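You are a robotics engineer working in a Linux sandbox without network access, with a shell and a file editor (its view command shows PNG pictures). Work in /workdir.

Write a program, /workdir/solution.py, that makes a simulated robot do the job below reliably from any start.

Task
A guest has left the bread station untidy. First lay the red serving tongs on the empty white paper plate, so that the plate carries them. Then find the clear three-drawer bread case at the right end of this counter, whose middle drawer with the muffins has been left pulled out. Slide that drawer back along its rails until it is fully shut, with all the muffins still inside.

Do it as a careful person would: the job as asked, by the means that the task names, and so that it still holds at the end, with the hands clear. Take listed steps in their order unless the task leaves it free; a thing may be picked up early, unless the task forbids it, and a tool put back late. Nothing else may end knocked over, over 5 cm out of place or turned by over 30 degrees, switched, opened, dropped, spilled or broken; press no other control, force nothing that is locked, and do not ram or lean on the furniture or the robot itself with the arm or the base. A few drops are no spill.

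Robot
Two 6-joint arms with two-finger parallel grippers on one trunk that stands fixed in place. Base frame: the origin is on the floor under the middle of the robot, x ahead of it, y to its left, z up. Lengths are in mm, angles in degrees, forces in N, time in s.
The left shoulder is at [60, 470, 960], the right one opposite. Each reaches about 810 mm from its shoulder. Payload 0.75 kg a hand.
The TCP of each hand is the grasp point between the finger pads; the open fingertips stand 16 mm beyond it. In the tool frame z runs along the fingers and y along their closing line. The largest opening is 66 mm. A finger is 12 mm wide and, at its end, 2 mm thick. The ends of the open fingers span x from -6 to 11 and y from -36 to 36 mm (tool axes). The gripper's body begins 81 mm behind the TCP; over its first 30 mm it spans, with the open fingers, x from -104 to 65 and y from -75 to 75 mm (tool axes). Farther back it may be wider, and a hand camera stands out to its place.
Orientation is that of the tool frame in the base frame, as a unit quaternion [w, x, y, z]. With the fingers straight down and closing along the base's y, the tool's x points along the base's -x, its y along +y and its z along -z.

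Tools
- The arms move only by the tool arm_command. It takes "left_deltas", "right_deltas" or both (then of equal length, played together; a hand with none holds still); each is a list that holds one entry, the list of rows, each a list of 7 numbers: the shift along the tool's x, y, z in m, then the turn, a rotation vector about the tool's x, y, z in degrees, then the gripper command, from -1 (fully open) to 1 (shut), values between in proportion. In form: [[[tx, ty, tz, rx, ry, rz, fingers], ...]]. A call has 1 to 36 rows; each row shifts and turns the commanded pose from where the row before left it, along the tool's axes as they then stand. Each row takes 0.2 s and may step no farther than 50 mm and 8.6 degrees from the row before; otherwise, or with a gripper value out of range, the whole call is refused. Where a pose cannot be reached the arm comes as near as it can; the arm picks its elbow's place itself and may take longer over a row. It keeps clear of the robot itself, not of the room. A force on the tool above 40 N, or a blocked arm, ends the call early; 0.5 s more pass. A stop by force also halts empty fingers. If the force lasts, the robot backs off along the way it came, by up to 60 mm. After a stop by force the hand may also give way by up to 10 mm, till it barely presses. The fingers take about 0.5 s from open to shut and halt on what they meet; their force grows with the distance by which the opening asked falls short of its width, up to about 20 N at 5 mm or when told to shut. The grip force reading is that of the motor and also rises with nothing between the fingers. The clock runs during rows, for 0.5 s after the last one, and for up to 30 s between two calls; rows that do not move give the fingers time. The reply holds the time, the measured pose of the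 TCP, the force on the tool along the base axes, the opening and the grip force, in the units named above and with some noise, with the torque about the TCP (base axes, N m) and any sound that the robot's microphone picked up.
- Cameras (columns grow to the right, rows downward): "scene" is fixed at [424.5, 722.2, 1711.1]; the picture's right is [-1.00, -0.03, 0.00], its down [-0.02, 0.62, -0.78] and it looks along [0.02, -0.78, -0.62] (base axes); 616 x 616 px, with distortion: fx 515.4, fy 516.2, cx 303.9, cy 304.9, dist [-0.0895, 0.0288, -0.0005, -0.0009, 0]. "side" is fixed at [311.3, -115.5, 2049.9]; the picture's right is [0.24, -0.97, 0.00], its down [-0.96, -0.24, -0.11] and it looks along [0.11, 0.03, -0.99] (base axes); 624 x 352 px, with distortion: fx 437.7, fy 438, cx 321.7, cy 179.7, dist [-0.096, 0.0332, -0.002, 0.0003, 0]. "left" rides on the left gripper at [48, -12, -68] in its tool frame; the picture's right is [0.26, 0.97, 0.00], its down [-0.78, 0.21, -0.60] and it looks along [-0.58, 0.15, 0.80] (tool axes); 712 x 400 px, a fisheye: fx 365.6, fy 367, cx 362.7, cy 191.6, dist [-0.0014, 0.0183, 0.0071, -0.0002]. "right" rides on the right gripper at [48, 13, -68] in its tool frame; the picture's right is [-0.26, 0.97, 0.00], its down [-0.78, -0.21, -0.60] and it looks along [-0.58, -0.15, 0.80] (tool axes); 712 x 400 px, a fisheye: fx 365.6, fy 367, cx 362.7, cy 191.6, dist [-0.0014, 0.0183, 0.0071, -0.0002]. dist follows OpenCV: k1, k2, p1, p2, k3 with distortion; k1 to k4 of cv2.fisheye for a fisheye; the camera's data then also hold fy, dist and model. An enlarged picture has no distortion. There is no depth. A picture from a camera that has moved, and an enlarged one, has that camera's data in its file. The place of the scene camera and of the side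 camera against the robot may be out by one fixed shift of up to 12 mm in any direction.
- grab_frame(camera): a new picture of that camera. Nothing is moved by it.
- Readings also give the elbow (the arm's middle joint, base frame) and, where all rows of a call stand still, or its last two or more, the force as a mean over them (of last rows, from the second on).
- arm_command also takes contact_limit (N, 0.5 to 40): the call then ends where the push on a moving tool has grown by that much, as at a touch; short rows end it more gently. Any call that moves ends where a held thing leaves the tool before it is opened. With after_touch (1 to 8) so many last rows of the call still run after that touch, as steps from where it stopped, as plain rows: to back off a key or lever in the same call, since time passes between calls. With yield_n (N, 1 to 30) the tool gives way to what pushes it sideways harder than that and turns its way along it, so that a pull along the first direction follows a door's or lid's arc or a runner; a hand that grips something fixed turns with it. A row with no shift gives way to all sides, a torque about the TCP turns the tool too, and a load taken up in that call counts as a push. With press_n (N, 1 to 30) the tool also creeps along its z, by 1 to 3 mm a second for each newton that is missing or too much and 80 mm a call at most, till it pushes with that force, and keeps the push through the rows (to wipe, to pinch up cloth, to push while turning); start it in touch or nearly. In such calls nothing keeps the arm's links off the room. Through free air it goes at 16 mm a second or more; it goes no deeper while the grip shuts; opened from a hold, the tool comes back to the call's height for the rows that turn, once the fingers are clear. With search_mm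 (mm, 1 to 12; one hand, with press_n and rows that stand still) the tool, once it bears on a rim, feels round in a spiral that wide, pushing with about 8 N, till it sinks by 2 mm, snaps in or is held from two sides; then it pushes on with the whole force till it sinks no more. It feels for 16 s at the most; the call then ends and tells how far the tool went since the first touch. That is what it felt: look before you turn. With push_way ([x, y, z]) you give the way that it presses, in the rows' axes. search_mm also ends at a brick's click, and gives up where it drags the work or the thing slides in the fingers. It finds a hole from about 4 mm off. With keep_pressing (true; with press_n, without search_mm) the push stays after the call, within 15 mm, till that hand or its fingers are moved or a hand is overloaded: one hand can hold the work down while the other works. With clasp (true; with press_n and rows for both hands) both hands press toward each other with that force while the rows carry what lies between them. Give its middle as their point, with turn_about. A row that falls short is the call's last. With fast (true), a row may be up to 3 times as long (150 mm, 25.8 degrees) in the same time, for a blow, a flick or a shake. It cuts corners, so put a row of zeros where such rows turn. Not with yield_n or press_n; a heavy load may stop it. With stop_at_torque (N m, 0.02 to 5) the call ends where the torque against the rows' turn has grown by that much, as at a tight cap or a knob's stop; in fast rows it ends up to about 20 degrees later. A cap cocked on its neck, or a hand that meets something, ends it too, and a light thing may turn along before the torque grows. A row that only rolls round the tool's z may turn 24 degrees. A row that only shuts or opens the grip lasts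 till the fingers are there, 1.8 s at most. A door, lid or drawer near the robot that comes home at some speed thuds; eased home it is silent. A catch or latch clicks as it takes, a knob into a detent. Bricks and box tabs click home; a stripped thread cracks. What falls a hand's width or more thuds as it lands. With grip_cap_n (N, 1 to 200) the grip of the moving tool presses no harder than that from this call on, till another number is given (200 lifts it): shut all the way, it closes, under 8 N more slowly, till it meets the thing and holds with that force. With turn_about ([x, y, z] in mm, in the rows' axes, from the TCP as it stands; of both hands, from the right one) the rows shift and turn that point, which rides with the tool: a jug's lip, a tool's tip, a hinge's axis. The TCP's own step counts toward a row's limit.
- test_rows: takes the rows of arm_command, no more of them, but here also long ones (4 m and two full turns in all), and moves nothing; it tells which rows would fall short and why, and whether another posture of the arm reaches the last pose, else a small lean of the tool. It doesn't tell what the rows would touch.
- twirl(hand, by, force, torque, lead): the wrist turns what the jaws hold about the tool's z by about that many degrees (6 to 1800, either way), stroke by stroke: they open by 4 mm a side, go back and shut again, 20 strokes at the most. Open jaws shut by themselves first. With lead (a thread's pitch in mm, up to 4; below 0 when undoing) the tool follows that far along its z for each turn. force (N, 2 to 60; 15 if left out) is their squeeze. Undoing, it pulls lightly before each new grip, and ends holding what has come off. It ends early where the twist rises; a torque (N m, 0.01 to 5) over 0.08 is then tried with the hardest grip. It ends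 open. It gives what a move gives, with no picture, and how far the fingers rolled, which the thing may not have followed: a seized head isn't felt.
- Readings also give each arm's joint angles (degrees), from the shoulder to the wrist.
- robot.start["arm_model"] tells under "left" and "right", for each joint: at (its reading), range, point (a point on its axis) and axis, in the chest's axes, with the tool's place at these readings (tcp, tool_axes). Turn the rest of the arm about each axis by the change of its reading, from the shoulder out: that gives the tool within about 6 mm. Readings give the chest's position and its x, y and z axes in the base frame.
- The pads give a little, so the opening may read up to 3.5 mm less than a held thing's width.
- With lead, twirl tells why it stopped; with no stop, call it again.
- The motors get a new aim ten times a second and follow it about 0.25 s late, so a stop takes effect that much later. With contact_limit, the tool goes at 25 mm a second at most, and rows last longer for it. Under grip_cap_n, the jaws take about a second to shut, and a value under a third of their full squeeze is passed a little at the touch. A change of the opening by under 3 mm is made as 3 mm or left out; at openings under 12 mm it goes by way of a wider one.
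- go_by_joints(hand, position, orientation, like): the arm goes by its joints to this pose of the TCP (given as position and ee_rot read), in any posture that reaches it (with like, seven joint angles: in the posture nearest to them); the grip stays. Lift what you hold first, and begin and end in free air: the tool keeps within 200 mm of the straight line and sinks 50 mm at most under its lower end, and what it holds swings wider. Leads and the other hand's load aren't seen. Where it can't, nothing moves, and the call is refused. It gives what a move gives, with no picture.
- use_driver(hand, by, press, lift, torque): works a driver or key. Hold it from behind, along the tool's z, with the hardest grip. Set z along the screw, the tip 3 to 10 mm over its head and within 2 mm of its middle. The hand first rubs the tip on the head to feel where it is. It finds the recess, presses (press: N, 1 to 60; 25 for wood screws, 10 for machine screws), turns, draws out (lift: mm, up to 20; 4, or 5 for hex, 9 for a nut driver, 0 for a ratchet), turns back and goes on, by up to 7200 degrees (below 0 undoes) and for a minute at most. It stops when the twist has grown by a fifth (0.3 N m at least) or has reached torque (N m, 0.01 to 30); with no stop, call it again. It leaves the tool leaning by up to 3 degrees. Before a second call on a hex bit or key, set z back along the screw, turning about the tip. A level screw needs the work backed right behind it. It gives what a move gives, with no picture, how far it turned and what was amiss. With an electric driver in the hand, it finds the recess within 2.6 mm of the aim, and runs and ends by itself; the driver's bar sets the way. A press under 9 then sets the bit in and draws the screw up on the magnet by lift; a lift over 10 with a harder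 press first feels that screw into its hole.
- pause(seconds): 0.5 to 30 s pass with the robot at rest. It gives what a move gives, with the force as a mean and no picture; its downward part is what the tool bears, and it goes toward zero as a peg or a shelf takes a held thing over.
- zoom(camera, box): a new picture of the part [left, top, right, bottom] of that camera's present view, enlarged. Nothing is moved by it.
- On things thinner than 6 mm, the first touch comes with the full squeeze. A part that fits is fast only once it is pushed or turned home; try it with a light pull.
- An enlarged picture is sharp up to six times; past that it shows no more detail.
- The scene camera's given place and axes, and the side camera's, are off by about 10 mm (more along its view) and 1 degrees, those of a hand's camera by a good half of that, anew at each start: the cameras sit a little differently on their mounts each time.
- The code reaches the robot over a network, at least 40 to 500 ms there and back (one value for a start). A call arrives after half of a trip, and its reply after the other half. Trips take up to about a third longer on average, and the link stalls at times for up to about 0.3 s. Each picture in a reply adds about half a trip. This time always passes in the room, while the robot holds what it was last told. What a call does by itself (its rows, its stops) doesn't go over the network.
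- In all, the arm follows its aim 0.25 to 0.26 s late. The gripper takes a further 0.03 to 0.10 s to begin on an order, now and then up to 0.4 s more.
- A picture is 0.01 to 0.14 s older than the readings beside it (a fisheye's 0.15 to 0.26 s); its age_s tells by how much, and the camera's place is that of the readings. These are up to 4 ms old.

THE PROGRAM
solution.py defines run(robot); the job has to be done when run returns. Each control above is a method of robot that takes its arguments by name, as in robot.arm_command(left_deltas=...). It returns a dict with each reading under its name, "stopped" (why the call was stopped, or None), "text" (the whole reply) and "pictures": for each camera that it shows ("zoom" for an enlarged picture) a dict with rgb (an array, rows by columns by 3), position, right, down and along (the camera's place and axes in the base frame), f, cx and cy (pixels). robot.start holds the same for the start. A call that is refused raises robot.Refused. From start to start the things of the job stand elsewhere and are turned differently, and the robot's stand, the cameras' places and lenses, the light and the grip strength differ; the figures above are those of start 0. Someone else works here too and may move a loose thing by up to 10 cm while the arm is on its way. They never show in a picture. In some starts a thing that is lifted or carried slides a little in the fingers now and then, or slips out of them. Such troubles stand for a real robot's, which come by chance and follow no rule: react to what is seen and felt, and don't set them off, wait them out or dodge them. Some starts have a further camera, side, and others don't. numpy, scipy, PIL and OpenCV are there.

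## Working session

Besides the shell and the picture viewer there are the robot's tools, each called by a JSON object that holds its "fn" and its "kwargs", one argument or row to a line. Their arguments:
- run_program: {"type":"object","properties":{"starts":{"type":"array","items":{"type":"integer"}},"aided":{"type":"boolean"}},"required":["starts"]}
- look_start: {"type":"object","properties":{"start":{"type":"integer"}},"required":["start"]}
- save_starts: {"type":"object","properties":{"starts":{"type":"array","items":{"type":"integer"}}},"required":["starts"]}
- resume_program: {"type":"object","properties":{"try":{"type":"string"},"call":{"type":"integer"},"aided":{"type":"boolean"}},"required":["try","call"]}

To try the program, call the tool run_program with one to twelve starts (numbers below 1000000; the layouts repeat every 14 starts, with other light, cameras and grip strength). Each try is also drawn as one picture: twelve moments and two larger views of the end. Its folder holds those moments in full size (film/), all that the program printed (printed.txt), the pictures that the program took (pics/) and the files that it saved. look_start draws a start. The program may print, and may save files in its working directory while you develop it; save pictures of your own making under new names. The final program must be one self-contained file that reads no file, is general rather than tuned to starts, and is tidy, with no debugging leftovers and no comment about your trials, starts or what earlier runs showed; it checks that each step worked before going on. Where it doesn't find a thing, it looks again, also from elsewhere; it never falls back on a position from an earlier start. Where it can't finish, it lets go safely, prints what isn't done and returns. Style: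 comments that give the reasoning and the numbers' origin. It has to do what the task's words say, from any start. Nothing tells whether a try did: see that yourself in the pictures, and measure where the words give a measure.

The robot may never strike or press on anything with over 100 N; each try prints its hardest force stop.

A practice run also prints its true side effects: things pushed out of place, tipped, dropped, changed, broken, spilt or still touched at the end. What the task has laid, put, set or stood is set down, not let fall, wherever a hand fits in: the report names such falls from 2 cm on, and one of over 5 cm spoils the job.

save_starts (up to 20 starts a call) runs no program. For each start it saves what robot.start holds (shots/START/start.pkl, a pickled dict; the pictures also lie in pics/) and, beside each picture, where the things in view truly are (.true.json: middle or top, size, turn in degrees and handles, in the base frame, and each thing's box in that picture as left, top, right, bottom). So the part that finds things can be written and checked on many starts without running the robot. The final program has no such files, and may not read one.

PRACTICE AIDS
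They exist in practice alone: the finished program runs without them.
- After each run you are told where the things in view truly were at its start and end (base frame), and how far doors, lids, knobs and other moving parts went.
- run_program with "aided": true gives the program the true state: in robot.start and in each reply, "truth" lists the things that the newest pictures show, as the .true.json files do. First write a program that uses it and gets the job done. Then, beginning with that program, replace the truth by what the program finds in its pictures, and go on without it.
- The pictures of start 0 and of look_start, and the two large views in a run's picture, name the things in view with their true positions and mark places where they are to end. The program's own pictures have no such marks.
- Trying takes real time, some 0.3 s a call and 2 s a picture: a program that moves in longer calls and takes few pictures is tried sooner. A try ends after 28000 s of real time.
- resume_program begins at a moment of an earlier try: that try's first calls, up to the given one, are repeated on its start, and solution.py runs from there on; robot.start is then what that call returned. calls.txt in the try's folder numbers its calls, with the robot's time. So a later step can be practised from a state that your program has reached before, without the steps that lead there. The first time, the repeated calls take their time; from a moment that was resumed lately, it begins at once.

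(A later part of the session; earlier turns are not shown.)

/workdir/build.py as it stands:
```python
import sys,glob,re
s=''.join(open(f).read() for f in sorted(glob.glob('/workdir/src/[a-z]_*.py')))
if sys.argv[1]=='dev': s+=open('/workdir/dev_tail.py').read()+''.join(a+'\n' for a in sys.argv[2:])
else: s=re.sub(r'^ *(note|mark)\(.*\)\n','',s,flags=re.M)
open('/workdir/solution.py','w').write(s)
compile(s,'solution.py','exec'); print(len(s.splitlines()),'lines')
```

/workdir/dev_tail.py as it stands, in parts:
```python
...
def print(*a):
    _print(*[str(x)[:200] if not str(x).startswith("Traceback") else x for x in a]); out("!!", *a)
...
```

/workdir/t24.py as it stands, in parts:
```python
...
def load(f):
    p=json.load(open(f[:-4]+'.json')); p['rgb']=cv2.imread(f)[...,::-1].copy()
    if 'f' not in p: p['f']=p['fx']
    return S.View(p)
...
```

{"fn": "run_program", "kwargs": {
  "starts": [3047,3084,3002,3053,3036,3068,3054],
  "aided": true
}}

```text
start 3047: the program ran to its end; ended at 214 s after 123 calls; force stops 0; side effects: none; picture: runs/039_start3047/film.png
truly, at the start (base frame, mm): roll tongs middle [493.0, 308.0, 880.0], turned -38.0 degrees; paper plate middle [482.0, 29.0, 873.0], turned -90.0 degrees; muffin drawer middle [570.0, -322.0, 1096.0], slid to 150.0 (shut 0.0, open 230.0); muffin middle [520.0, -460.0, 1104.0], turned -13.0 degrees; muffin middle [522.0, -366.0, 1104.0], turned 12.0 degrees; muffin middle [521.0, -275.0, 1104.0], turned 176.0 degrees; muffin middle [608.0, -461.0, 1104.0], turned -115.0 degrees; muffin middle [609.0, -368.0, 1104.0], turned 86.0 degrees; muffin middle [522.0, -184.0, 1104.0], turned 133.0 degrees; muffin middle [609.0, -277.0, 1104.0], turned 73.0 degrees; bagel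 middle [680.0, -441.0, 1273.0]; muffin middle [697.0, -460.0, 1104.0], turned -86.0 degrees; muffin middle [697.0, -369.0, 1104.0], turned 96.0 degrees; bagel middle [679.0, -324.0, 1273.0]; muffin middle [610.0, -184.0, 1104.0], turned 47.0 degrees; muffin middle [698.0, -276.0, 1104.0], turned 97.0 degrees
truly, at the end (base frame, mm): roll tongs middle [504.0, 12.0, 897.0], turned -72.0 degrees; paper plate middle [482.0, 28.0, 873.0], turned -90.0 degrees; muffin drawer middle [720.0, -323.0, 1096.0], slid to -0.0 (shut 0.0, open 230.0)
truly, parts that move: muffin drawer slides from 0 (shut) to 230 (open) mm: 150 at the start, -0 to 150 on the way, -0 at the end; bagel toaster cancel button slides from 0 (shut) to 2 (open) mm: -0 at the start, -0 to -0 on the way, -0 at the end; bagel toaster browning dial turns from 0 (shut) to 250 (open) degrees: 100 at the start, 100 to 100 on the way, 100 at the end; bread toaster browning dial turns from 0 (shut) to 250 (open) degrees: 100 at the start, 100 to 100 on the way, 100 at the end; bread toaster cancel button slides from 0 (shut) to 2 (open) mm: -0 at the start, -0 to -0 on the way, -0 at the end; bagel toaster lever slides from 0 (shut) to 76 (open) mm: -0 at the start, -0 to -0 on the way, -0 at the end; bread toaster lever slides from 0 (shut) to 76 (open) mm: -0 at the start, -0 to -0 on the way, -0 at the end; bread cupboard door turns from 0 (shut) to 100 (open) degrees: 0 at the start, 0 to 0 on the way, 0 at the end
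Done: the tongs lie on the plate and the drawer is shut.
cpu 20

start 3084: the program ran to its end; ended at 203 s after 127 calls; force stops 0; side effects: none; picture: runs/039_start3084/film.png
truly, at the start (base frame, mm): roll tongs middle [506.0, 266.0, 880.0], turned -108.0 degrees; paper plate middle [481.0, -13.0, 873.0], turned -92.0 degrees; muffin drawer middle [557.0, -367.0, 1096.0], slid to 150.0 (shut 0.0, open 230.0); muffin middle [502.0, -504.0, 1104.0], turned -14.0 degrees; muffin middle [507.0, -410.0, 1104.0], turned 10.0 degrees; muffin middle [509.0, -319.0, 1104.0], turned 174.0 degrees; muffin middle [590.0, -507.0, 1104.0], turned -117.0 degrees; muffin middle [594.0, -414.0, 1104.0], turned 84.0 degrees; muffin middle [513.0, -228.0, 1104.0], turned 131.0 degrees; muffin middle [597.0, -324.0, 1104.0], turned 71.0 degrees; bagel middle [662.0, -490.0, 1273.0]; muffin middle [679.0, -509.0, 1104.0], turned -88.0 degrees; muffin middle [601.0, -231.0, 1104.0], turned 46.0 degrees; muffin middle [682.0, -418.0, 1104.0], turned 94.0 degrees; bagel middle [665.0, -372.0, 1273.0]; muffin middle [687.0, -326.0, 1104.0], turned 95.0 degrees
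truly, at the end (base frame, mm): roll tongs middle [497.0, -45.0, 893.0], turned -69.0 degrees; paper plate middle [483.0, -14.0, 873.0], turned -91.0 degrees; muffin drawer middle [707.0, -373.0, 1096.0], slid to 0.0 (shut 0.0, open 230.0)
truly, parts that move: muffin drawer slides from 0 (shut) to 230 (open) mm: 150 at the start, 0 to 150 on the way, 0 at the end; bread toaster browning dial turns from 0 (shut) to 250 (open) degrees: 100 at the start, 100 to 100 on the way, 100 at the end; bread toaster cancel button slides from 0 (shut) to 2 (open) mm: -0 at the start, -0 to -0 on the way, -0 at the end; bagel toaster cancel button slides from 0 (shut) to 2 (open) mm: -0 at the start, -0 to -0 on the way, -0 at the end; bread toaster lever slides from 0 (shut) to 76 (open) mm: -0 at the start, -0 to -0 on the way, -0 at the end; bagel toaster browning dial turns from 0 (shut) to 250 (open) degrees: 100 at the start, 100 to 100 on the way, 100 at the end; bagel toaster lever slides from 0 (shut) to 76 (open) mm: -0 at the start, -0 to -0 on the way, -0 at the end; bagel drawer slides from 0 (shut) to 230 (open) mm: -0 at the start, -0 to -0 on the way, -0 at the end
Done: the tongs lie on the plate and the drawer is shut.
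cpu 19

start 3002: the program ran to its end; ended at 276 s after 135 calls; force stops 0; side effects: none; picture: runs/039_start3002/film.png
truly, at the start (base frame, mm): roll tongs middle [505.0, 322.0, 880.0], turned 40.0 degrees; paper plate middle [490.0, 22.0, 873.0], turned -84.0 degrees; muffin drawer middle [616.0, -317.0, 1096.0], slid to 150.0 (shut 0.0, open 230.0); muffin middle [582.0, -460.0, 1104.0], turned -6.0 degrees; muffin middle [573.0, -367.0, 1104.0], turned 18.0 degrees; muffin middle [562.0, -276.0, 1104.0], turned -177.0 degrees; muffin middle [669.0, -451.0, 1104.0], turned -109.0 degrees; muffin middle [660.0, -358.0, 1104.0], turned 92.0 degrees; muffin middle [553.0, -186.0, 1104.0], turned 140.0 degrees; muffin middle [650.0, -268.0, 1104.0], turned 79.0 degrees; bread toaster browning dial middle [628.0, 539.0, 903.0], turned to 100.0 degrees (shut 0.0, open 250.0)
truly, at the end (base frame, mm): roll tongs middle [510.0, 1.0, 897.0], turned -78.0 degrees; paper plate middle [494.0, 21.0, 873.0], turned -85.0 degrees; muffin drawer middle [765.0, -301.0, 1096.0], slid to -0.0 (shut 0.0, open 230.0)
truly, parts that move: muffin drawer slides from 0 (shut) to 230 (open) mm: 150 at the start, -0 to 150 on the way, -0 at the end; bread toaster browning dial turns from 0 (shut) to 250 (open) degrees: 100 at the start, 100 to 100 on the way, 100 at the end; bagel toaster browning dial turns from 0 (shut) to 250 (open) degrees: 100 at the start, 100 to 100 on the way, 100 at the end; bagel toaster lever slides from 0 (shut) to 76 (open) mm: -0 at the start, -0 to -0 on the way, -0 at the end; bread toaster cancel button slides from 0 (shut) to 2 (open) mm: -0 at the start, -0 to -0 on the way, -0 at the end; bread toaster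 lever slides from 0 (shut) to 76 (open) mm: -0 at the start, -0 to -0 on the way, -0 at the end; bagel toaster cancel button slides from 0 (shut) to 2 (open) mm: -0 at the start, -0 to -0 on the way, -0 at the end; bagel drawer slides from 0 (shut) to 230 (open) mm: -0 at the start, -0 to -0 on the way, -0 at the end
Done: the tongs lie on the plate and the drawer is shut.
cpu 26

start 3053: the program ran to its end; ended at 238 s after 108 calls; force stops 0; side effects: none; picture: runs/039_start3053/film.png
truly, at the start (base frame, mm): roll tongs middle [520.0, 225.0, 880.0], turned 24.0 degrees; paper plate middle [498.0, 19.0, 873.0], turned -86.0 degrees; muffin drawer middle [609.0, -325.0, 1096.0], slid to 150.0 (shut 0.0, open 230.0); muffin middle [569.0, -467.0, 1104.0], turned -9.0 degrees; muffin middle [564.0, -373.0, 1104.0], turned 16.0 degrees; muffin middle [557.0, -282.0, 1104.0], turned -180.0 degrees; muffin middle [657.0, -461.0, 1104.0], turned -111.0 degrees; muffin middle [652.0, -368.0, 1104.0], turned 90.0 degrees; muffin middle [552.0, -191.0, 1104.0], turned 137.0 degrees; muffin middle [646.0, -278.0, 1104.0], turned 76.0 degrees; bread toaster browning dial middle [658.0, 529.0, 903.0], turned to 100.0 degrees (shut 0.0, open 250.0); bagel middle [727.0, -437.0, 1273.0]; muffin middle [640.0, -185.0, 1104.0], turned 51.0 degrees; muffin middle [746.0, -455.0, 1104.0], turned -82.0 degrees
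truly, at the end (base frame, mm): roll tongs middle [522.0, 14.0, 894.0], turned -71.0 degrees; paper plate middle [505.0, 18.0, 873.0], turned -80.0 degrees; muffin drawer middle [759.0, -316.0, 1096.0], slid to -0.0 (shut 0.0, open 230.0)
truly, parts that move: muffin drawer slides from 0 (shut) to 230 (open) mm: 150 at the start, -0 to 150 on the way, -0 at the end; bread toaster browning dial turns from 0 (shut) to 250 (open) degrees: 100 at the start, 100 to 100 on the way, 100 at the end; bagel toaster browning dial turns from 0 (shut) to 250 (open) degrees: 100 at the start, 100 to 100 on the way, 100 at the end; bagel toaster lever slides from 0 (shut) to 76 (open) mm: -0 at the start, -0 to -0 on the way, -0 at the end; bagel toaster cancel button slides from 0 (shut) to 2 (open) mm: -0 at the start, -0 to -0 on the way, -0 at the end; bread toaster lever slides from 0 (shut) to 76 (open) mm: -0 at the start, -0 to -0 on the way, -0 at the end; bread cupboard door turns from 0 (shut) to 100 (open) degrees: 0 at the start, 0 to 0 on the way, 0 at the end; bread toaster cancel button slides from 0 (shut) to 2 (open) mm: -0 at the start, -0 to -0 on the way, -0 at the end
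Done: the tongs lie on the plate and the drawer is shut.
cpu 37

start 3036: the program ran to its end; ended at 201 s after 113 calls; force stops 0; side effects: none; picture: runs/039_start3036/film.png
truly, at the start (base frame, mm): roll tongs middle [519.0, 250.0, 880.0], turned -26.0 degrees; paper plate middle [506.0, 7.0, 873.0], turned -83.0 degrees; muffin drawer middle [638.0, -329.0, 1096.0], slid to 150.0 (shut 0.0, open 230.0); muffin middle [606.0, -473.0, 1104.0], turned -5.0 degrees; muffin middle [596.0, -380.0, 1104.0], turned 19.0 degrees; muffin middle [583.0, -290.0, 1104.0], turned -176.0 degrees; muffin middle [572.0, -199.0, 1104.0], turned 141.0 degrees; muffin middle [693.0, -462.0, 1104.0], turned -108.0 degrees; muffin middle [683.0, -370.0, 1104.0], turned 93.0 degrees; muffin middle [671.0, -280.0, 1104.0], turned 80.0 degrees; bread toaster browning dial middle [635.0, 527.0, 903.0], turned to 100.0 degrees (shut 0.0, open 250.0)
truly, at the end (base frame, mm): roll tongs middle [523.0, 10.0, 894.0], turned -61.0 degrees; paper plate middle [515.0, 9.0, 873.0], turned -77.0 degrees; muffin drawer middle [787.0, -311.0, 1096.0], slid to -0.0 (shut 0.0, open 230.0)
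truly, parts that move: muffin drawer slides from 0 (shut) to 230 (open) mm: 150 at the start, -0 to 150 on the way, -0 at the end; bread toaster browning dial turns from 0 (shut) to 250 (open) degrees: 100 at the start, 100 to 100 on the way, 100 at the end; bagel toaster cancel button slides from 0 (shut) to 2 (open) mm: -0 at the start, -0 to -0 on the way, -0 at the end; bagel toaster browning dial turns from 0 (shut) to 250 (open) degrees: 100 at the start, 100 to 100 on the way, 100 at the end; bagel toaster lever slides from 0 (shut) to 76 (open) mm: -0 at the start, -0 to -0 on the way, -0 at the end; bread toaster lever slides from 0 (shut) to 76 (open) mm: -0 at the start, -0 to -0 on the way, -0 at the end; bread toaster cancel button slides from 0 (shut) to 2 (open) mm: -0 at the start, -0 to -0 on the way, -0 at the end; bagel drawer slides from 0 (shut) to 230 (open) mm: -0 at the start, -0 to -0 on the way, -0 at the end
Done: the tongs lie on the plate and the drawer is shut.
cpu 17

start 3068: the program ran to its end; ended at 211 s after 119 calls; force stops 0; side effects: none; picture: runs/039_start3068/film.png
truly, at the start (base frame, mm): roll tongs middle [591.0, 187.0, 880.0], turned 174.0 degrees; paper plate middle [564.0, 3.0, 873.0], turned -91.0 degrees; muffin drawer middle [648.0, -348.0, 1096.0], slid to 150.0 (shut 0.0, open 230.0); muffin middle [597.0, -487.0, 1104.0], turned -13.0 degrees; muffin middle [600.0, -393.0, 1104.0], turned 11.0 degrees; muffin middle [600.0, -301.0, 1104.0], turned 176.0 degrees; muffin middle [685.0, -488.0, 1104.0], turned -116.0 degrees; muffin middle [687.0, -395.0, 1104.0], turned 85.0 degrees; muffin middle [601.0, -210.0, 1104.0], turned 133.0 degrees; muffin middle [688.0, -304.0,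 1104.0], turned 72.0 degrees
truly, at the end (base frame, mm): roll tongs middle [543.0, 3.0, 894.0], turned 131.0 degrees; paper plate middle [565.0, 4.0, 873.0], turned -92.0 degrees; muffin drawer middle [798.0, -351.0, 1096.0], slid to -0.0 (shut 0.0, open 230.0)
truly, parts that move: muffin drawer slides from 0 (shut) to 230 (open) mm: 150 at the start, -0 to 150 on the way, -0 at the end; bagel toaster browning dial turns from 0 (shut) to 250 (open) degrees: 100 at the start, 100 to 100 on the way, 100 at the end; bagel toaster cancel button slides from 0 (shut) to 2 (open) mm: -0 at the start, -0 to -0 on the way, -0 at the end; bagel toaster lever slides from 0 (shut) to 76 (open) mm: -0 at the start, -0 to -0 on the way, -0 at the end; bread toaster browning dial turns from 0 (shut) to 250 (open) degrees: 100 at the start, 100 to 100 on the way, 100 at the end; bread toaster cancel button slides from 0 (shut) to 2 (open) mm: -0 at the start, -0 to -0 on the way, -0 at the end; bread toaster lever slides from 0 (shut) to 76 (open) mm: -0 at the start, -0 to -0 on the way, -0 at the end; bread cupboard door turns from 0 (shut) to 100 (open) degrees: 0 at the start, 0 to 0 on the way, 0 at the end
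Done: the tongs lie on the plate and the drawer is shut.
cpu 23

start 3054: the program ran to its end; ended at 184 s after 111 calls; force stops 0; side effects: none; picture: runs/039_start3054/film.png
truly, at the start (base frame, mm): roll tongs middle [591.0, 187.0, 880.0], turned 174.0 degrees; paper plate middle [564.0, 3.0, 873.0], turned -91.0 degrees; muffin drawer middle [648.0, -348.0, 1096.0], slid to 150.0 (shut 0.0, open 230.0); muffin middle [597.0, -487.0, 1104.0], turned -13.0 degrees; muffin middle [600.0, -393.0, 1104.0], turned 11.0 degrees; muffin middle [600.0, -301.0, 1104.0], turned 176.0 degrees; muffin middle [685.0, -488.0, 1104.0], turned -116.0 degrees; muffin middle [687.0, -395.0, 1104.0], turned 85.0 degrees; muffin middle [601.0, -210.0, 1104.0], turned 133.0 degrees; muffin middle [688.0, -304.0, 1104.0], turned 72.0 degrees
truly, at the end (base frame, mm): roll tongs middle [541.0, 17.0, 897.0], turned 110.0 degrees; paper plate middle [564.0, 4.0, 873.0], turned -92.0 degrees; muffin drawer middle [798.0, -351.0, 1096.0], slid to -0.0 (shut 0.0, open 230.0)
truly, parts that move: muffin drawer slides from 0 (shut) to 230 (open) mm: 150 at the start, -0 to 150 on the way, -0 at the end; bagel toaster browning dial turns from 0 (shut) to 250 (open) degrees: 100 at the start, 100 to 100 on the way, 100 at the end; bagel toaster lever slides from 0 (shut) to 76 (open) mm: -0 at the start, -0 to -0 on the way, -0 at the end; bread toaster browning dial turns from 0 (shut) to 250 (open) degrees: 100 at the start, 100 to 100 on the way, 100 at the end; bagel toaster cancel button slides from 0 (shut) to 2 (open) mm: -0 at the start, -0 to -0 on the way, -0 at the end; bread toaster cancel button slides from 0 (shut) to 2 (open) mm: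 -0 at the start, -0 to -0 on the way, -0 at the end; bread toaster lever slides from 0 (shut) to 76 (open) mm: -0 at the start, -0 to -0 on the way, -0 at the end; bread cupboard door turns from 0 (shut) to 100 (open) degrees: 0 at the start, 0 to 0 on the way, 0 at the end
Done: the tongs lie on the plate and the drawer is shut.
cpu 20
```

```bash
cd /workdir && python3 build.py final && python3 t21.py runs/034 | cut -c1-220
```

```text
1280 lines
```

```bash
cd /workdir && python3 t21.py runs/039 | cut -c1-200; awk 'length>120' solution.py; grep -nE "note\(|mark\(|truth|pickle|open\(" solution.py; wc -l solution.py; md5sum solution.py
```

```text
start3002 hands 012 min 0.96 ties .99 .95 .93 .96 off [259, 5, 4] gap ['-0.88'] ['True'] z897 t0 f882  
start3036 hands 0012 min 0.96 ties .92 .94 .82 .94 off [230, 14, 14] gap ['-1.68'] ['True'] z893 t2 f875  
start3047 hands 01012 min 0.98 ties .98 .92 .96 .94 off [287, 7, 6] gap ['-2.48'] ['True'] z897 t0 f882  Tmoved[ -9 -73   9]
start3053 hands 0012 min 0.98 ties .95 .94 .94 off [185, 6, 6] gap ['6.50'] ['True'] z893 t2 f875  
start3054 hands 0012 min 0.98 ties .99 .97 .92 off [193, 4, 2] gap ['-9.84'] ['True'] z897 t0 f882  
start3068 hands 012 min 0.99 ties .97 .96 .94 .93 off [223, 5, 3] gap ['-8.90'] ['True'] z894 t2 f875  
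start3084 hands 012 min 0.98 ties - .95 .90 .94 .91 off [300, 19, 21] gap ['9.35'] ['True'] z894 t2 f874  
1280 solution.py
67ea476223850adb4787fbaca70acafa  solution.py
```

{"fn": "run_program", "kwargs": {
  "starts": [5000,5001,5002,5003,5004,5005,5006,5007,5008,5009,5010,5011]
}}

```text
start 5000: the program ran to its end; ended at 190 s after 115 calls; force stops 0; side effects: none; picture: runs/040_start5000/film.png
truly, at the start (base frame, mm): roll tongs middle [591.0, 187.0, 880.0], turned 174.0 degrees; paper plate middle [564.0, 3.0, 873.0], turned -91.0 degrees; muffin drawer middle [648.0, -348.0, 1096.0], slid to 150.0 (shut 0.0, open 230.0); muffin middle [597.0, -487.0, 1104.0], turned -13.0 degrees; muffin middle [600.0, -393.0, 1104.0], turned 11.0 degrees; muffin middle [600.0, -301.0, 1104.0], turned 176.0 degrees; muffin middle [685.0, -488.0, 1104.0], turned -116.0 degrees; muffin middle [687.0, -395.0, 1104.0], turned 85.0 degrees; muffin middle [601.0, -210.0, 1104.0], turned 133.0 degrees; muffin middle [688.0, -304.0, 1104.0], turned 72.0 degrees
truly, at the end (base frame, mm): roll tongs middle [550.0, 13.0, 897.0], turned 121.0 degrees; paper plate middle [566.0, 3.0, 873.0], turned -91.0 degrees; muffin drawer middle [798.0, -351.0, 1096.0], slid to -0.0 (shut 0.0, open 230.0)
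truly, parts that move: muffin drawer slides from 0 (shut) to 230 (open) mm: 150 at the start, -0 to 150 on the way, -0 at the end; bagel toaster browning dial turns from 0 (shut) to 250 (open) degrees: 100 at the start, 100 to 100 on the way, 100 at the end; bagel toaster cancel button slides from 0 (shut) to 2 (open) mm: -0 at the start, -0 to -0 on the way, -0 at the end; bagel toaster lever slides from 0 (shut) to 76 (open) mm: -0 at the start, -0 to -0 on the way, -0 at the end; bread toaster browning dial turns from 0 (shut) to 250 (open) degrees: 100 at the start, 100 to 100 on the way, 100 at the end; bread toaster cancel button slides from 0 (shut) to 2 (open) mm: -0 at the start, -0 to -0 on the way, -0 at the end; bread toaster lever slides from 0 (shut) to 76 (open) mm: -0 at the start, -0 to -0 on the way, -0 at the end; bagel drawer slides from 0 (shut) to 230 (open) mm: -0 at the start, -0 to -0 on the way, -0 at the end
Done: the tongs lie on the plate and the drawer is shut.

start 5001: the program ran to its end; ended at 178 s after 104 calls; force stops 0; side effects: none; picture: runs/040_start5001/film.png
truly, at the start (base frame, mm): roll tongs middle [453.0, 281.0, 878.0], turned -36.0 degrees; paper plate middle [460.0, -46.0, 873.0], turned -90.0 degrees; muffin drawer middle [549.0, -396.0, 1096.0], slid to 150.0 (shut 0.0, open 230.0); muffin middle [501.0, -441.0, 1104.0], turned 12.0 degrees; muffin middle [499.0, -535.0, 1104.0], turned -12.0 degrees; muffin middle [500.0, -350.0, 1104.0], turned 176.0 degrees; muffin middle [589.0, -442.0, 1104.0], turned 86.0 degrees; muffin middle [500.0, -259.0, 1104.0], turned 134.0 degrees; muffin middle [587.0, -535.0, 1104.0], turned -115.0 degrees; muffin middle [588.0, -352.0, 1104.0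], turned 73.0 degrees; muffin middle [588.0, -259.0, 1104.0], turned 48.0 degrees; bagel middle [659.0, -516.0, 1273.0]; muffin middle [676.0, -443.0, 1104.0], turned 96.0 degrees; bagel middle [658.0, -398.0, 1273.0]; muffin middle [676.0, -534.0, 1104.0], turned -86.0 degrees; muffin middle [677.0, -350.0, 1104.0], turned 97.0 degrees
truly, at the end (base frame, mm): roll tongs middle [480.0, -61.0, 897.0], turned -70.0 degrees; paper plate middle [458.0, -47.0, 873.0], turned -92.0 degrees; muffin drawer middle [699.0, -397.0, 1096.0], slid to 0.5 (shut 0.0, open 230.0)
truly, parts that move: muffin drawer slides from 0 (shut) to 230 (open) mm: 150 at the start, 0.5 to 150 on the way, 0.5 at the end; bread toaster browning dial turns from 0 (shut) to 250 (open) degrees: 100 at the start, 100 to 100 on the way, 100 at the end; bagel toaster cancel button slides from 0 (shut) to 2 (open) mm: -0 at the start, -0 to -0 on the way, -0 at the end; bagel toaster browning dial turns from 0 (shut) to 250 (open) degrees: 100 at the start, 100 to 100 on the way, 100 at the end; bread toaster lever slides from 0 (shut) to 76 (open) mm: -0 at the start, -0 to -0 on the way, -0 at the end; bagel toaster lever slides from 0 (shut) to 76 (open) mm: -0 at the start, -0 to -0 on the way, -0 at the end; bread toaster cancel button slides from 0 (shut) to 2 (open) mm: -0 at the start, -0 to -0 on the way, -0 at the end; bagel drawer slides from 0 (shut) to 230 (open) mm: -0 at the start, -0 to -0 on the way, -0 at the end
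Done: the tongs lie on the plate and the drawer is shut.

start 5002: the program ran to its end; ended at 218 s after 116 calls; force stops 0; side effects: none; picture: runs/040_start5002/film.png
truly, at the start (base frame, mm): roll tongs middle [506.0, 266.0, 880.0], turned -108.0 degrees; paper plate middle [481.0, -13.0, 873.0], turned -92.0 degrees; muffin drawer middle [557.0, -367.0, 1096.0], slid to 150.0 (shut 0.0, open 230.0); muffin middle [502.0, -504.0, 1104.0], turned -14.0 degrees; muffin middle [507.0, -410.0, 1104.0], turned 10.0 degrees; muffin middle [509.0, -319.0, 1104.0], turned 174.0 degrees; muffin middle [590.0, -507.0, 1104.0], turned -117.0 degrees; muffin middle [594.0, -414.0, 1104.0], turned 84.0 degrees; muffin middle [513.0, -228.0, 1104.0], turned 131.0 degrees; muffin middle [597.0, -324.0, 1104.0], turned 71.0 degrees; bagel middle [662.0, -490.0, 1273.0]; muffin middle [679.0, -509.0, 1104.0], turned -88.0 degrees; muffin middle [601.0, -231.0, 1104.0], turned 46.0 degrees; muffin middle [682.0, -418.0, 1104.0], turned 94.0 degrees; bagel middle [665.0, -372.0, 1273.0]; muffin middle [687.0, -326.0, 1104.0], turned 95.0 degrees
truly, at the end (base frame, mm): roll tongs middle [499.0, -38.0, 893.0], turned -68.0 degrees; paper plate middle [487.0, -11.0, 873.0], turned -88.0 degrees; muffin drawer middle [706.0, -373.0, 1096.0], slid to 0.2 (shut 0.0, open 230.0)
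truly, parts that move: muffin drawer slides from 0 (shut) to 230 (open) mm: 150 at the start, 0.2 to 150 on the way, 0.2 at the end; bread toaster browning dial turns from 0 (shut) to 250 (open) degrees: 100 at the start, 100 to 100 on the way, 100 at the end; bagel toaster browning dial turns from 0 (shut) to 250 (open) degrees: 100 at the start, 100 to 100 on the way, 100 at the end; bread toaster cancel button slides from 0 (shut) to 2 (open) mm: -0 at the start, -0 to -0 on the way, -0 at the end; bagel toaster lever slides from 0 (shut) to 76 (open) mm: -0 at the start, -0 to -0 on the way, -0 at the end; bread toaster lever slides from 0 (shut) to 76 (open) mm: -0 at the start, -0 to -0 on the way, -0 at the end; bagel toaster cancel button slides from 0 (shut) to 2 (open) mm: -0 at the start, -0 to -0 on the way, -0 at the end; bagel drawer slides from 0 (shut) to 230 (open) mm: -0 at the start, -0 to -0 on the way, -0 at the end
Done: the tongs lie on the plate and the drawer is shut.

start 5003: the program ran to its end; ended at 189 s after 115 calls; force stops 0; side effects: none; picture: runs/040_start5003/film.png
truly, at the start (base frame, mm): roll tongs middle [487.0, 247.0, 880.0], turned 64.0 degrees; paper plate middle [522.0, -40.0, 873.0], turned -87.0 degrees; muffin drawer middle [628.0, -386.0, 1096.0], slid to 150.0 (shut 0.0, open 230.0); muffin middle [582.0, -433.0, 1104.0], turned 15.0 degrees; muffin middle [585.0, -527.0, 1104.0], turned -10.0 degrees; muffin middle [577.0, -342.0, 1104.0], turned 179.0 degrees; muffin middle [573.0, -251.0, 1104.0], turned 136.0 degrees; muffin middle [670.0, -430.0, 1104.0], turned 89.0 degrees; muffin middle [673.0, -523.0, 1104.0], turned -112.0 degrees; muffin middle [665.0, -339.0, 1104.0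], turned 75.0 degrees; muffin middle [661.0, -246.0, 1104.0], turned 50.0 degrees
truly, at the end (base frame, mm): roll tongs middle [492.0, -10.0, 892.0], turned 122.0 degrees; paper plate middle [523.0, -39.0, 873.0], turned -86.0 degrees; muffin drawer middle [778.0, -379.0, 1096.0], slid to -0.0 (shut 0.0, open 230.0)
truly, parts that move: muffin drawer slides from 0 (shut) to 230 (open) mm: 150 at the start, -0 to 150 on the way, -0 at the end; bread toaster browning dial turns from 0 (shut) to 250 (open) degrees: 100 at the start, 100 to 100 on the way, 100 at the end; bagel toaster cancel button slides from 0 (shut) to 2 (open) mm: -0 at the start, -0 to -0 on the way, -0 at the end; bagel toaster browning dial turns from 0 (shut) to 250 (open) degrees: 100 at the start, 100 to 100 on the way, 100 at the end; bagel toaster lever slides from 0 (shut) to 76 (open) mm: -0 at the start, -0 to -0 on the way, -0 at the end; bread toaster lever slides from 0 (shut) to 76 (open) mm: -0 at the start, -0 to -0 on the way, -0 at the end; bagel drawer slides from 0 (shut) to 230 (open) mm: -0 at the start, -0 to -0 on the way, -0 at the end
Done: the tongs lie on the plate and the drawer is shut.

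start 5004: the program ran to its end; ended at 193 s after 122 calls; force stops 0; side effects: plate was pushed out of place; picture: runs/040_start5004/film.png
truly, at the start (base frame, mm): roll tongs middle [505.0, 322.0, 880.0], turned 40.0 degrees; paper plate middle [490.0, 22.0, 873.0], turned -84.0 degrees; muffin drawer middle [616.0, -317.0, 1096.0], slid to 150.0 (shut 0.0, open 230.0); muffin middle [582.0, -460.0, 1104.0], turned -6.0 degrees; muffin middle [573.0, -367.0, 1104.0], turned 18.0 degrees; muffin middle [562.0, -276.0, 1104.0], turned -177.0 degrees; muffin middle [669.0, -451.0, 1104.0], turned -109.0 degrees; muffin middle [660.0, -358.0, 1104.0], turned 92.0 degrees; muffin middle [553.0, -186.0, 1104.0], turned 140.0 degrees; muffin middle [650.0, -268.0, 1104.0], turned 79.0 degrees; bread toaster browning dial middle [628.0, 539.0, 903.0], turned to 100.0 degrees (shut 0.0, open 250.0)
truly, at the end (base frame, mm): roll tongs middle [452.0, 17.0, 894.0], turned -77.0 degrees; paper plate middle [443.0, 28.0, 873.0], turned -123.0 degrees; muffin drawer middle [765.0, -301.0, 1096.0], slid to -0.0 (shut 0.0, open 230.0)
truly, parts that move: muffin drawer slides from 0 (shut) to 230 (open) mm: 150 at the start, -0 to 150 on the way, -0 at the end; bread toaster browning dial turns from 0 (shut) to 250 (open) degrees: 100 at the start, 100 to 100 on the way, 100 at the end; bagel toaster browning dial turns from 0 (shut) to 250 (open) degrees: 100 at the start, 100 to 100 on the way, 100 at the end; bagel toaster lever slides from 0 (shut) to 76 (open) mm: -0 at the start, -0 to -0 on the way, -0 at the end; bread toaster lever slides from 0 (shut) to 76 (open) mm: -0 at the start, -0 to -0 on the way, -0 at the end; bread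 toaster cancel button slides from 0 (shut) to 2 (open) mm: -0 at the start, -0 to -0 on the way, -0 at the end; bagel toaster cancel button slides from 0 (shut) to 2 (open) mm: -0 at the start, -0 to -0 on the way, -0 at the end; bread cupboard door turns from 0 (shut) to 100 (open) degrees: 0 at the start, 0 to 0 on the way, 0 at the end
Done: the tongs lie on the plate and the drawer is shut.

start 5005: the program ran to its end; ended at 180 s after 101 calls; force stops 0; side effects: none; picture: runs/040_start5005/film.png
truly, at the start (base frame, mm): roll tongs middle [512.0, -4.0, 880.0], turned 174.0 degrees; paper plate middle [492.0, -200.0, 873.0], turned -95.0 degrees; muffin drawer middle [553.0, -556.0, 1096.0], slid to 150.0 (shut 0.0, open 230.0); muffin middle [508.0, -506.0, 1104.0], turned 172.0 degrees; muffin middle [515.0, -415.0, 1104.0], turned 129.0 degrees; muffin middle [501.0, -597.0, 1104.0], turned 8.0 degrees; muffin middle [493.0, -691.0, 1104.0], turned -17.0 degrees; muffin middle [595.0, -515.0, 1104.0], turned 68.0 degrees; muffin middle [603.0, -422.0, 1104.0], turned 43.0 degrees; muffin middle [589.0, -605.0, 1104.0], turned 82.0 degrees; muffin middle [580.0, -698.0, 1104.0], turned -119.0 degrees; muffin middle [685.0, -520.0, 1104.0], turned 92.0 degrees; bagel middle [661.0, -566.0, 1273.0]; bagel middle [674.0, -445.0, 1273.0]; muffin middle [691.0, -429.0, 1104.0], turned 156.0 degrees; muffin middle [676.0, -613.0, 1104.0], turned 92.0 degrees
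truly, at the end (base frame, mm): roll tongs middle [479.0, -227.0, 897.0], turned -159.0 degrees; paper plate middle [492.0, -200.0, 873.0], turned -94.0 degrees; muffin drawer middle [702.0, -568.0, 1096.0], slid to -0.0 (shut 0.0, open 230.0)
truly, parts that move: muffin drawer slides from 0 (shut) to 230 (open) mm: 150 at the start, -0 to 150 on the way, -0 at the end; bagel toaster browning dial turns from 0 (shut) to 250 (open) degrees: 100 at the start, 100 to 100 on the way, 100 at the end; bagel toaster cancel button slides from 0 (shut) to 2 (open) mm: -0 at the start, -0 to -0 on the way, -0 at the end; bagel toaster lever slides from 0 (shut) to 76 (open) mm: -0 at the start, -0 to -0 on the way, -0 at the end; bread toaster browning dial turns from 0 (shut) to 250 (open) degrees: 100 at the start, 100 to 100 on the way, 100 at the end; bread toaster lever slides from 0 (shut) to 76 (open) mm: -0 at the start, -0 to -0 on the way, -0 at the end; bread cupboard door turns from 0 (shut) to 100 (open) degrees: 0 at the start, 0 to 0 on the way, 0 at the end; bagel drawer slides from 0 (shut) to 230 (open) mm: -0 at the start, -0 to -0 on the way, -0 at the end
Done: the tongs lie on the plate and the drawer is shut.

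start 5006: the program ran to its end; ended at 170 s after 108 calls; force stops 0; side effects: none; picture: runs/040_start5006/film.png
truly, at the start (base frame, mm): roll tongs middle [502.0, 188.0, 880.0], turned 153.0 degrees; paper plate middle [488.0, -26.0, 873.0], turned -90.0 degrees; muffin drawer middle [576.0, -376.0, 1096.0], slid to 150.0 (shut 0.0, open 230.0); muffin middle [526.0, -515.0, 1104.0], turned -13.0 degrees; muffin middle [528.0, -421.0, 1104.0], turned 12.0 degrees; muffin middle [527.0, -330.0, 1104.0], turned 176.0 degrees; muffin middle [614.0, -516.0, 1104.0], turned -115.0 degrees; muffin middle [615.0, -422.0, 1104.0], turned 86.0 degrees; muffin middle [528.0, -239.0, 1104.0], turned 133.0 degrees; muffin middle [615.0, -332.0, 1104.0], turned 72.0 degrees; muffin middle [616.0, -239.0, 1104.0], turned 47.0 degrees; bagel middle [685.0, -496.0, 1273.0]; muffin middle [703.0, -515.0, 1104.0], turned -86.0 degrees; muffin middle [703.0, -424.0, 1104.0], turned 96.0 degrees; bagel middle [685.0, -378.0, 1273.0]; muffin middle [705.0, -331.0, 1104.0], turned 97.0 degrees
truly, at the end (base frame, mm): roll tongs middle [464.0, -10.0, 897.0], turned 106.0 degrees; paper plate middle [482.0, -26.0, 873.0], turned -87.0 degrees; muffin drawer middle [726.0, -378.0, 1096.0], slid to -0.0 (shut 0.0, open 230.0)
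truly, parts that move: muffin drawer slides from 0 (shut) to 230 (open) mm: 150 at the start, -0 to 150 on the way, -0 at the end; bagel toaster cancel button slides from 0 (shut) to 2 (open) mm: -0 at the start, -0 to -0 on the way, -0 at the end; bagel toaster browning dial turns from 0 (shut) to 250 (open) degrees: 100 at the start, 100 to 100 on the way, 100 at the end; bread toaster browning dial turns from 0 (shut) to 250 (open) degrees: 100 at the start, 100 to 100 on the way, 100 at the end; bagel toaster lever slides from 0 (shut) to 76 (open) mm: -0 at the start, -0 to -0 on the way, -0 at the end; bread toaster lever slides from 0 (shut) to 76 (open) mm: -0 at the start, -0 to -0 on the way, -0 at the end; bread toaster cancel button slides from 0 (shut) to 2 (open) mm: -0 at the start, -0 to -0 on the way, -0 at the end; bread cupboard door turns from 0 (shut) to 100 (open) degrees: 0 at the start, 0 to 0 on the way, 0 at the end
Done: the tongs lie on the plate and the drawer is shut.

start 5007: the program ran to its end; ended at 190 s after 106 calls; force stops 0; side effects: none; picture: runs/040_start5007/film.png
truly, at the start (base frame, mm): roll tongs middle [493.0, 308.0, 880.0], turned -38.0 degrees; paper plate middle [482.0, 29.0, 873.0], turned -90.0 degrees; muffin drawer middle [570.0, -322.0, 1096.0], slid to 150.0 (shut 0.0, open 230.0); muffin middle [520.0, -460.0, 1104.0], turned -13.0 degrees; muffin middle [522.0, -366.0, 1104.0], turned 12.0 degrees; muffin middle [521.0, -275.0, 1104.0], turned 176.0 degrees; muffin middle [608.0, -461.0, 1104.0], turned -115.0 degrees; muffin middle [609.0, -368.0, 1104.0], turned 86.0 degrees; muffin middle [522.0, -184.0, 1104.0], turned 133.0 degrees; muffin middle [609.0, -277.0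, 1104.0], turned 73.0 degrees; bagel middle [680.0, -441.0, 1273.0]; muffin middle [697.0, -460.0, 1104.0], turned -86.0 degrees; muffin middle [697.0, -369.0, 1104.0], turned 96.0 degrees; bagel middle [679.0, -324.0, 1273.0]; muffin middle [610.0, -184.0, 1104.0], turned 47.0 degrees; muffin middle [698.0, -276.0, 1104.0], turned 97.0 degrees
truly, at the end (base frame, mm): roll tongs middle [503.0, 12.0, 897.0], turned -72.0 degrees; paper plate middle [482.0, 28.0, 873.0], turned -91.0 degrees; muffin drawer middle [720.0, -323.0, 1096.0], slid to -0.0 (shut 0.0, open 230.0)
truly, parts that move: muffin drawer slides from 0 (shut) to 230 (open) mm: 150 at the start, -0 to 150 on the way, -0 at the end; bagel toaster cancel button slides from 0 (shut) to 2 (open) mm: -0 at the start, -0 to -0 on the way, -0 at the end; bagel toaster browning dial turns from 0 (shut) to 250 (open) degrees: 100 at the start, 100 to 100 on the way, 100 at the end; bread toaster browning dial turns from 0 (shut) to 250 (open) degrees: 100 at the start, 100 to 100 on the way, 100 at the end; bagel toaster lever slides from 0 (shut) to 76 (open) mm: -0 at the start, -0 to -0 on the way, -0 at the end; bread toaster lever slides from 0 (shut) to 76 (open) mm: -0 at the start, -0 to -0 on the way, -0 at the end; bread toaster cancel button slides from 0 (shut) to 2 (open) mm: -0 at the start, -0 to -0 on the way, -0 at the end; bagel drawer slides from 0 (shut) to 230 (open) mm: -0 at the start, -0 to -0 on the way, -0 at the end
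Done: the tongs lie on the plate and the drawer is shut.

start 5008: the program ran to its end; ended at 187 s after 108 calls; force stops 0; side effects: none; picture: runs/040_start5008/film.png
truly, at the start (base frame, mm): roll tongs middle [503.0, 183.0, 880.0], turned 132.0 degrees; paper plate middle [491.0, -73.0, 873.0], turned -96.0 degrees; muffin drawer middle [546.0, -430.0, 1096.0], slid to 150.0 (shut 0.0, open 230.0); muffin middle [494.0, -470.0, 1104.0], turned 6.0 degrees; muffin middle [483.0, -563.0, 1104.0], turned -18.0 degrees; muffin middle [502.0, -379.0, 1104.0], turned 171.0 degrees; muffin middle [511.0, -289.0, 1104.0], turned 128.0 degrees; muffin middle [581.0, -480.0, 1104.0], turned 81.0 degrees; muffin middle [571.0, -572.0, 1104.0], turned -120.0 degrees; muffin middle [590.0, -389.0, 1104.0], turned 67.0 degrees; muffin middle [599.0, -297.0, 1104.0], turned 42.0 degrees; muffin middle [669.0, -489.0, 1104.0], turned 91.0 degrees; bagel middle [644.0, -560.0, 1273.0]; bagel middle [654.0, -442.0, 1273.0]; muffin middle [660.0, -580.0, 1104.0], turned -91.0 degrees; muffin middle [678.0, -397.0, 1104.0], turned 91.0 degrees
truly, at the end (base frame, mm): roll tongs middle [468.0, -70.0, 897.0], turned 120.0 degrees; paper plate middle [495.0, -71.0, 873.0], turned -98.0 degrees; muffin drawer middle [695.0, -445.0, 1096.0], slid to -0.0 (shut 0.0, open 230.0)
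truly, parts that move: muffin drawer slides from 0 (shut) to 230 (open) mm: 150 at the start, -0 to 150 on the way, -0 at the end; bagel toaster cancel button slides from 0 (shut) to 2 (open) mm: -0 at the start, -0 to -0 on the way, -0 at the end; bagel toaster browning dial turns from 0 (shut) to 250 (open) degrees: 100 at the start, 100 to 100 on the way, 100 at the end; bread toaster browning dial turns from 0 (shut) to 250 (open) degrees: 100 at the start, 100 to 100 on the way, 100 at the end; bagel toaster lever slides from 0 (shut) to 76 (open) mm: -0 at the start, -0 to -0 on the way, -0 at the end; bread toaster lever slides from 0 (shut) to 76 (open) mm: -0 at the start, -0 to -0 on the way, -0 at the end; bread toaster cancel button slides from 0 (shut) to 2 (open) mm: -0 at the start, -0 to -0 on the way, -0 at the end; bread cupboard door turns from 0 (shut) to 100 (open) degrees: 0 at the start, 0 to 0 on the way, 0 at the end
Done: the tongs lie on the plate and the drawer is shut.

start 5009: the program ran to its end; ended at 222 s after 110 calls; force stops 0; side effects: none; picture: runs/040_start5009/film.png
truly, at the start (base frame, mm): roll tongs middle [450.0, 283.0, 880.0], turned 57.0 degrees; paper plate middle [473.0, 38.0, 873.0], turned -86.0 degrees; muffin drawer middle [585.0, -306.0, 1096.0], slid to 150.0 (shut 0.0, open 230.0); muffin middle [544.0, -447.0, 1104.0], turned -9.0 degrees; muffin middle [540.0, -353.0, 1104.0], turned 16.0 degrees; muffin middle [532.0, -263.0, 1104.0], turned -180.0 degrees; muffin middle [632.0, -442.0, 1104.0], turned -111.0 degrees; muffin middle [627.0, -349.0, 1104.0], turned 90.0 degrees; muffin middle [527.0, -172.0, 1104.0], turned 137.0 degrees; muffin middle [621.0, -258.0,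 1104.0], turned 76.0 degrees; bagel middle [702.0, -417.0, 1273.0]; muffin middle [721.0, -435.0, 1104.0], turned -82.0 degrees; bread toaster browning dial middle [632.0, 549.0, 903.0], turned to 100.0 degrees (shut 0.0, open 250.0); muffin middle [715.0, -344.0, 1104.0], turned 100.0 degrees; muffin middle [615.0, -166.0, 1104.0], turned 51.0 degrees; bagel middle [693.0, -300.0, 1273.0]
truly, at the end (base frame, mm): roll tongs middle [455.0, 54.0, 894.0], turned 107.0 degrees; paper plate middle [475.0, 46.0, 873.0], turned -90.0 degrees; muffin drawer middle [734.0, -296.0, 1096.0], slid to -0.0 (shut 0.0, open 230.0)
truly, parts that move: muffin drawer slides from 0 (shut) to 230 (open) mm: 150 at the start, -0 to 150 on the way, -0 at the end; bread toaster browning dial turns from 0 (shut) to 250 (open) degrees: 100 at the start, 100 to 100 on the way, 100 at the end; bagel toaster cancel button slides from 0 (shut) to 2 (open) mm: -0 at the start, -0 to -0 on the way, -0 at the end; bagel toaster browning dial turns from 0 (shut) to 250 (open) degrees: 100 at the start, 100 to 100 on the way, 100 at the end; bagel toaster lever slides from 0 (shut) to 76 (open) mm: -0 at the start, -0 to -0 on the way, -0 at the end; bread toaster lever slides from 0 (shut) to 76 (open) mm: -0 at the start, -0 to -0 on the way, -0 at the end; bread cupboard door turns from 0 (shut) to 100 (open) degrees: 0 at the start, 0 to 0 on the way, 0 at the end; bagel drawer slides from 0 (shut) to 230 (open) mm: -0 at the start, -0 to -0 on the way, -0 at the end
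Done: the tongs lie on the plate and the drawer is shut.

start 5010: the program ran to its end; ended at 187 s after 111 calls; force stops 0; side effects: none; picture: runs/040_start5010/film.png
truly, at the start (base frame, mm): roll tongs middle [519.0, 250.0, 880.0], turned -26.0 degrees; paper plate middle [506.0, 7.0, 873.0], turned -83.0 degrees; muffin drawer middle [638.0, -329.0, 1096.0], slid to 150.0 (shut 0.0, open 230.0); muffin middle [606.0, -473.0, 1104.0], turned -5.0 degrees; muffin middle [596.0, -380.0, 1104.0], turned 19.0 degrees; muffin middle [583.0, -290.0, 1104.0], turned -176.0 degrees; muffin middle [572.0, -199.0, 1104.0], turned 141.0 degrees; muffin middle [693.0, -462.0, 1104.0], turned -108.0 degrees; muffin middle [683.0, -370.0, 1104.0], turned 93.0 degrees; muffin middle [671.0, -280.0, 1104.0], turned 80.0 degrees; bread toaster browning dial middle [635.0, 527.0, 903.0], turned to 100.0 degrees (shut 0.0, open 250.0); bread toaster cancel button middle [632.0, 587.0, 903.0], slid to -0.0 (shut 0.0, open 2.0)
truly, at the end (base frame, mm): roll tongs middle [526.0, 0.0, 894.0], turned -69.0 degrees; paper plate middle [511.0, 8.0, 873.0], turned -81.0 degrees; muffin drawer middle [787.0, -311.0, 1096.0], slid to -0.0 (shut 0.0, open 230.0)
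truly, parts that move: muffin drawer slides from 0 (shut) to 230 (open) mm: 150 at the start, -0 to 150 on the way, -0 at the end; bread toaster browning dial turns from 0 (shut) to 250 (open) degrees: 100 at the start, 100 to 100 on the way, 100 at the end; bread toaster cancel button slides from 0 (shut) to 2 (open) mm: -0 at the start, -0 to -0 on the way, -0 at the end; bagel toaster cancel button slides from 0 (shut) to 2 (open) mm: -0 at the start, -0 to -0 on the way, -0 at the end; bagel toaster browning dial turns from 0 (shut) to 250 (open) degrees: 100 at the start, 100 to 100 on the way, 100 at the end; bagel toaster lever slides from 0 (shut) to 76 (open) mm: -0 at the start, -0 to -0 on the way, -0 at the end; bread toaster lever slides from 0 (shut) to 76 (open) mm: -0 at the start, -0 to -0 on the way, -0 at the end; bagel drawer slides from 0 (shut) to 230 (open) mm: -0 at the start, -0 to -0 on the way, -0 at the end
Done: the tongs lie on the plate and the drawer is shut.

start 5011: the program ran to its end; ended at 199 s after 107 calls; force stops 0; side effects: none; picture: runs/040_start5011/film.png
truly, at the start (base frame, mm): roll tongs middle [493.0, 253.0, 880.0], turned -98.0 degrees; paper plate middle [529.0, -19.0, 873.0], turned -90.0 degrees; muffin drawer middle [619.0, -369.0, 1096.0], slid to 150.0 (shut 0.0, open 230.0); muffin middle [570.0, -508.0, 1104.0], turned -12.0 degrees; muffin middle [571.0, -414.0, 1104.0], turned 12.0 degrees; muffin middle [570.0, -323.0, 1104.0], turned 177.0 degrees; muffin middle [658.0, -508.0, 1104.0], turned -115.0 degrees; muffin middle [570.0, -232.0, 1104.0], turned 134.0 degrees; muffin middle [659.0, -415.0, 1104.0], turned 86.0 degrees; muffin middle [658.0, -324.0, 1104.0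], turned 73.0 degrees; muffin middle [658.0, -232.0, 1104.0], turned 48.0 degrees; bagel middle [730.0, -488.0, 1273.0]
truly, at the end (base frame, mm): roll tongs middle [552.0, -29.0, 895.0], turned -71.0 degrees; paper plate middle [527.0, -23.0, 873.0], turned -85.0 degrees; muffin drawer middle [769.0, -369.0, 1096.0], slid to -0.0 (shut 0.0, open 230.0)
truly, parts that move: muffin drawer slides from 0 (shut) to 230 (open) mm: 150 at the start, -0 to 150 on the way, -0 at the end; bread toaster browning dial turns from 0 (shut) to 250 (open) degrees: 100 at the start, 100 to 100 on the way, 100 at the end; bagel toaster cancel button slides from 0 (shut) to 2 (open) mm: -0 at the start, -0 to -0 on the way, -0 at the end; bagel toaster browning dial turns from 0 (shut) to 250 (open) degrees: 100 at the start, 100 to 100 on the way, 100 at the end; bread toaster lever slides from 0 (shut) to 76 (open) mm: -0 at the start, -0 to -0 on the way, -0 at the end; bagel toaster lever slides from 0 (shut) to 76 (open) mm: -0 at the start, -0 to -0 on the way, -0 at the end; bagel drawer slides from 0 (shut) to 230 (open) mm: -0 at the start, -0 to -0 on the way, -0 at the end
Done: the tongs lie on the plate and the drawer is shut.
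```

```bash
cd /workdir && cp solution.py solution_040.py && cp -r src src_v6 && python3 - <<'EOF'
import cv2,numpy as np,glob,json
F=[f for f in sorted(glob.glob('runs/040_start5004/pics/*.png')) if int(f.split('/')[-1][:3])>8]
for f in F: print(f.split('/')[-1], json.load(open(f[:-3]+'json'))['position'], json.load(open(f[:-3]+'json'))['along'])
L=[f for f in F if 'left' in f][2:]
ims=[cv2.putText(cv2.resize(cv2.imread(f),(356,200),interpolation=cv2.INTER_AREA),f.split('/')[-1][:3],(5,25),0,0.8,(0,255,0),2) for f in L]
while len(ims)%5: ims.append(ims[0]*0)
cv2.imwrite('v42.png',np.vstack([np.hstack(ims[i:i+5]) for i in range(0,len(ims),5)]))
EOF
```

```text
009_scene.png [384.7, 546.5, 1906.3] [0.049, -0.5951, -0.8021]
013_left.png [386.5, 180.5, 1030.2] [0.5979, 0.711, -0.3702]
014_scene.png [384.7, 546.5, 1906.3] [0.049, -0.5951, -0.8021]
018_left.png [425.3, 223.1, 985.8] [0.6203, 0.6905, -0.372]
020_left.png [449.2, 243.2, 956.7] [0.6204, 0.6875, -0.3776]
030_left.png [445.8, 246.1, 978.1] [0.6174, 0.6901, -0.3778]
031_scene.png [384.7, 546.5, 1906.3] [0.049, -0.5951, -0.8021]
032_left.png [445.8, 246.1, 978.1] [0.6174, 0.69, -0.3778]
034_left.png [422.9, 229.7, 984.4] [0.7336, 0.5673, -0.3741]
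036_left.png [397.7, 215.4, 984.7] [0.8262, 0.4218, -0.3734]
039_left.png [379.2, 201.4, 977.5] [0.885, 0.2712, -0.3786]
041_left.png [359.0, 189.2, 983.4] [0.9234, 0.098, -0.3711]
043_left.png [363.8, 180.2, 985.8] [0.9276, -0.0727, -0.3664]
046_left.png [379.0, 166.7, 977.3] [0.8926, -0.2511, -0.3745]
048_left.png [390.1, 156.7, 975.4] [0.8271, -0.4145, -0.3797]
050_left.png [407.4, 142.0, 976.5] [0.7398, -0.5602, -0.3726]
053_left.png [425.5, 128.4, 982.7] [0.6096, -0.6968, -0.3778]
055_left.png [445.2, 112.0, 976.6] [0.4718, -0.7972, -0.377]
057_left.png [466.1, 92.4, 976.9] [0.3088, -0.8752, -0.3725]
058_scene.png [384.7, 546.5, 1906.3] [0.049, -0.5951, -0.8021]
059_left.png [466.1, 92.4, 976.9] [0.3088, -0.8752, -0.3725]
061_left.png [467.2, 92.3, 976.9] [0.3079, -0.8751, -0.3734]
063_left.png [441.4, 96.4, 970.8] [0.3125, -0.8694, -0.3827]
066_left.png [411.0, 100.3, 979.1] [0.3115, -0.8731, -0.375]
067_scene.png [384.7, 546.5, 1906.3] [0.049, -0.5951, -0.8021]
094_scene.png [384.7, 546.5, 1906.3] [0.049, -0.5951, -0.8021]
095_scene.png [384.7, 546.5, 1906.3] [0.049, -0.5951, -0.8021]
144_scene.png [384.7, 546.5, 1906.3] [0.049, -0.5951, -0.8021]
145_scene.png [384.7, 546.5, 1906.3] [0.049, -0.5951, -0.8021]
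```

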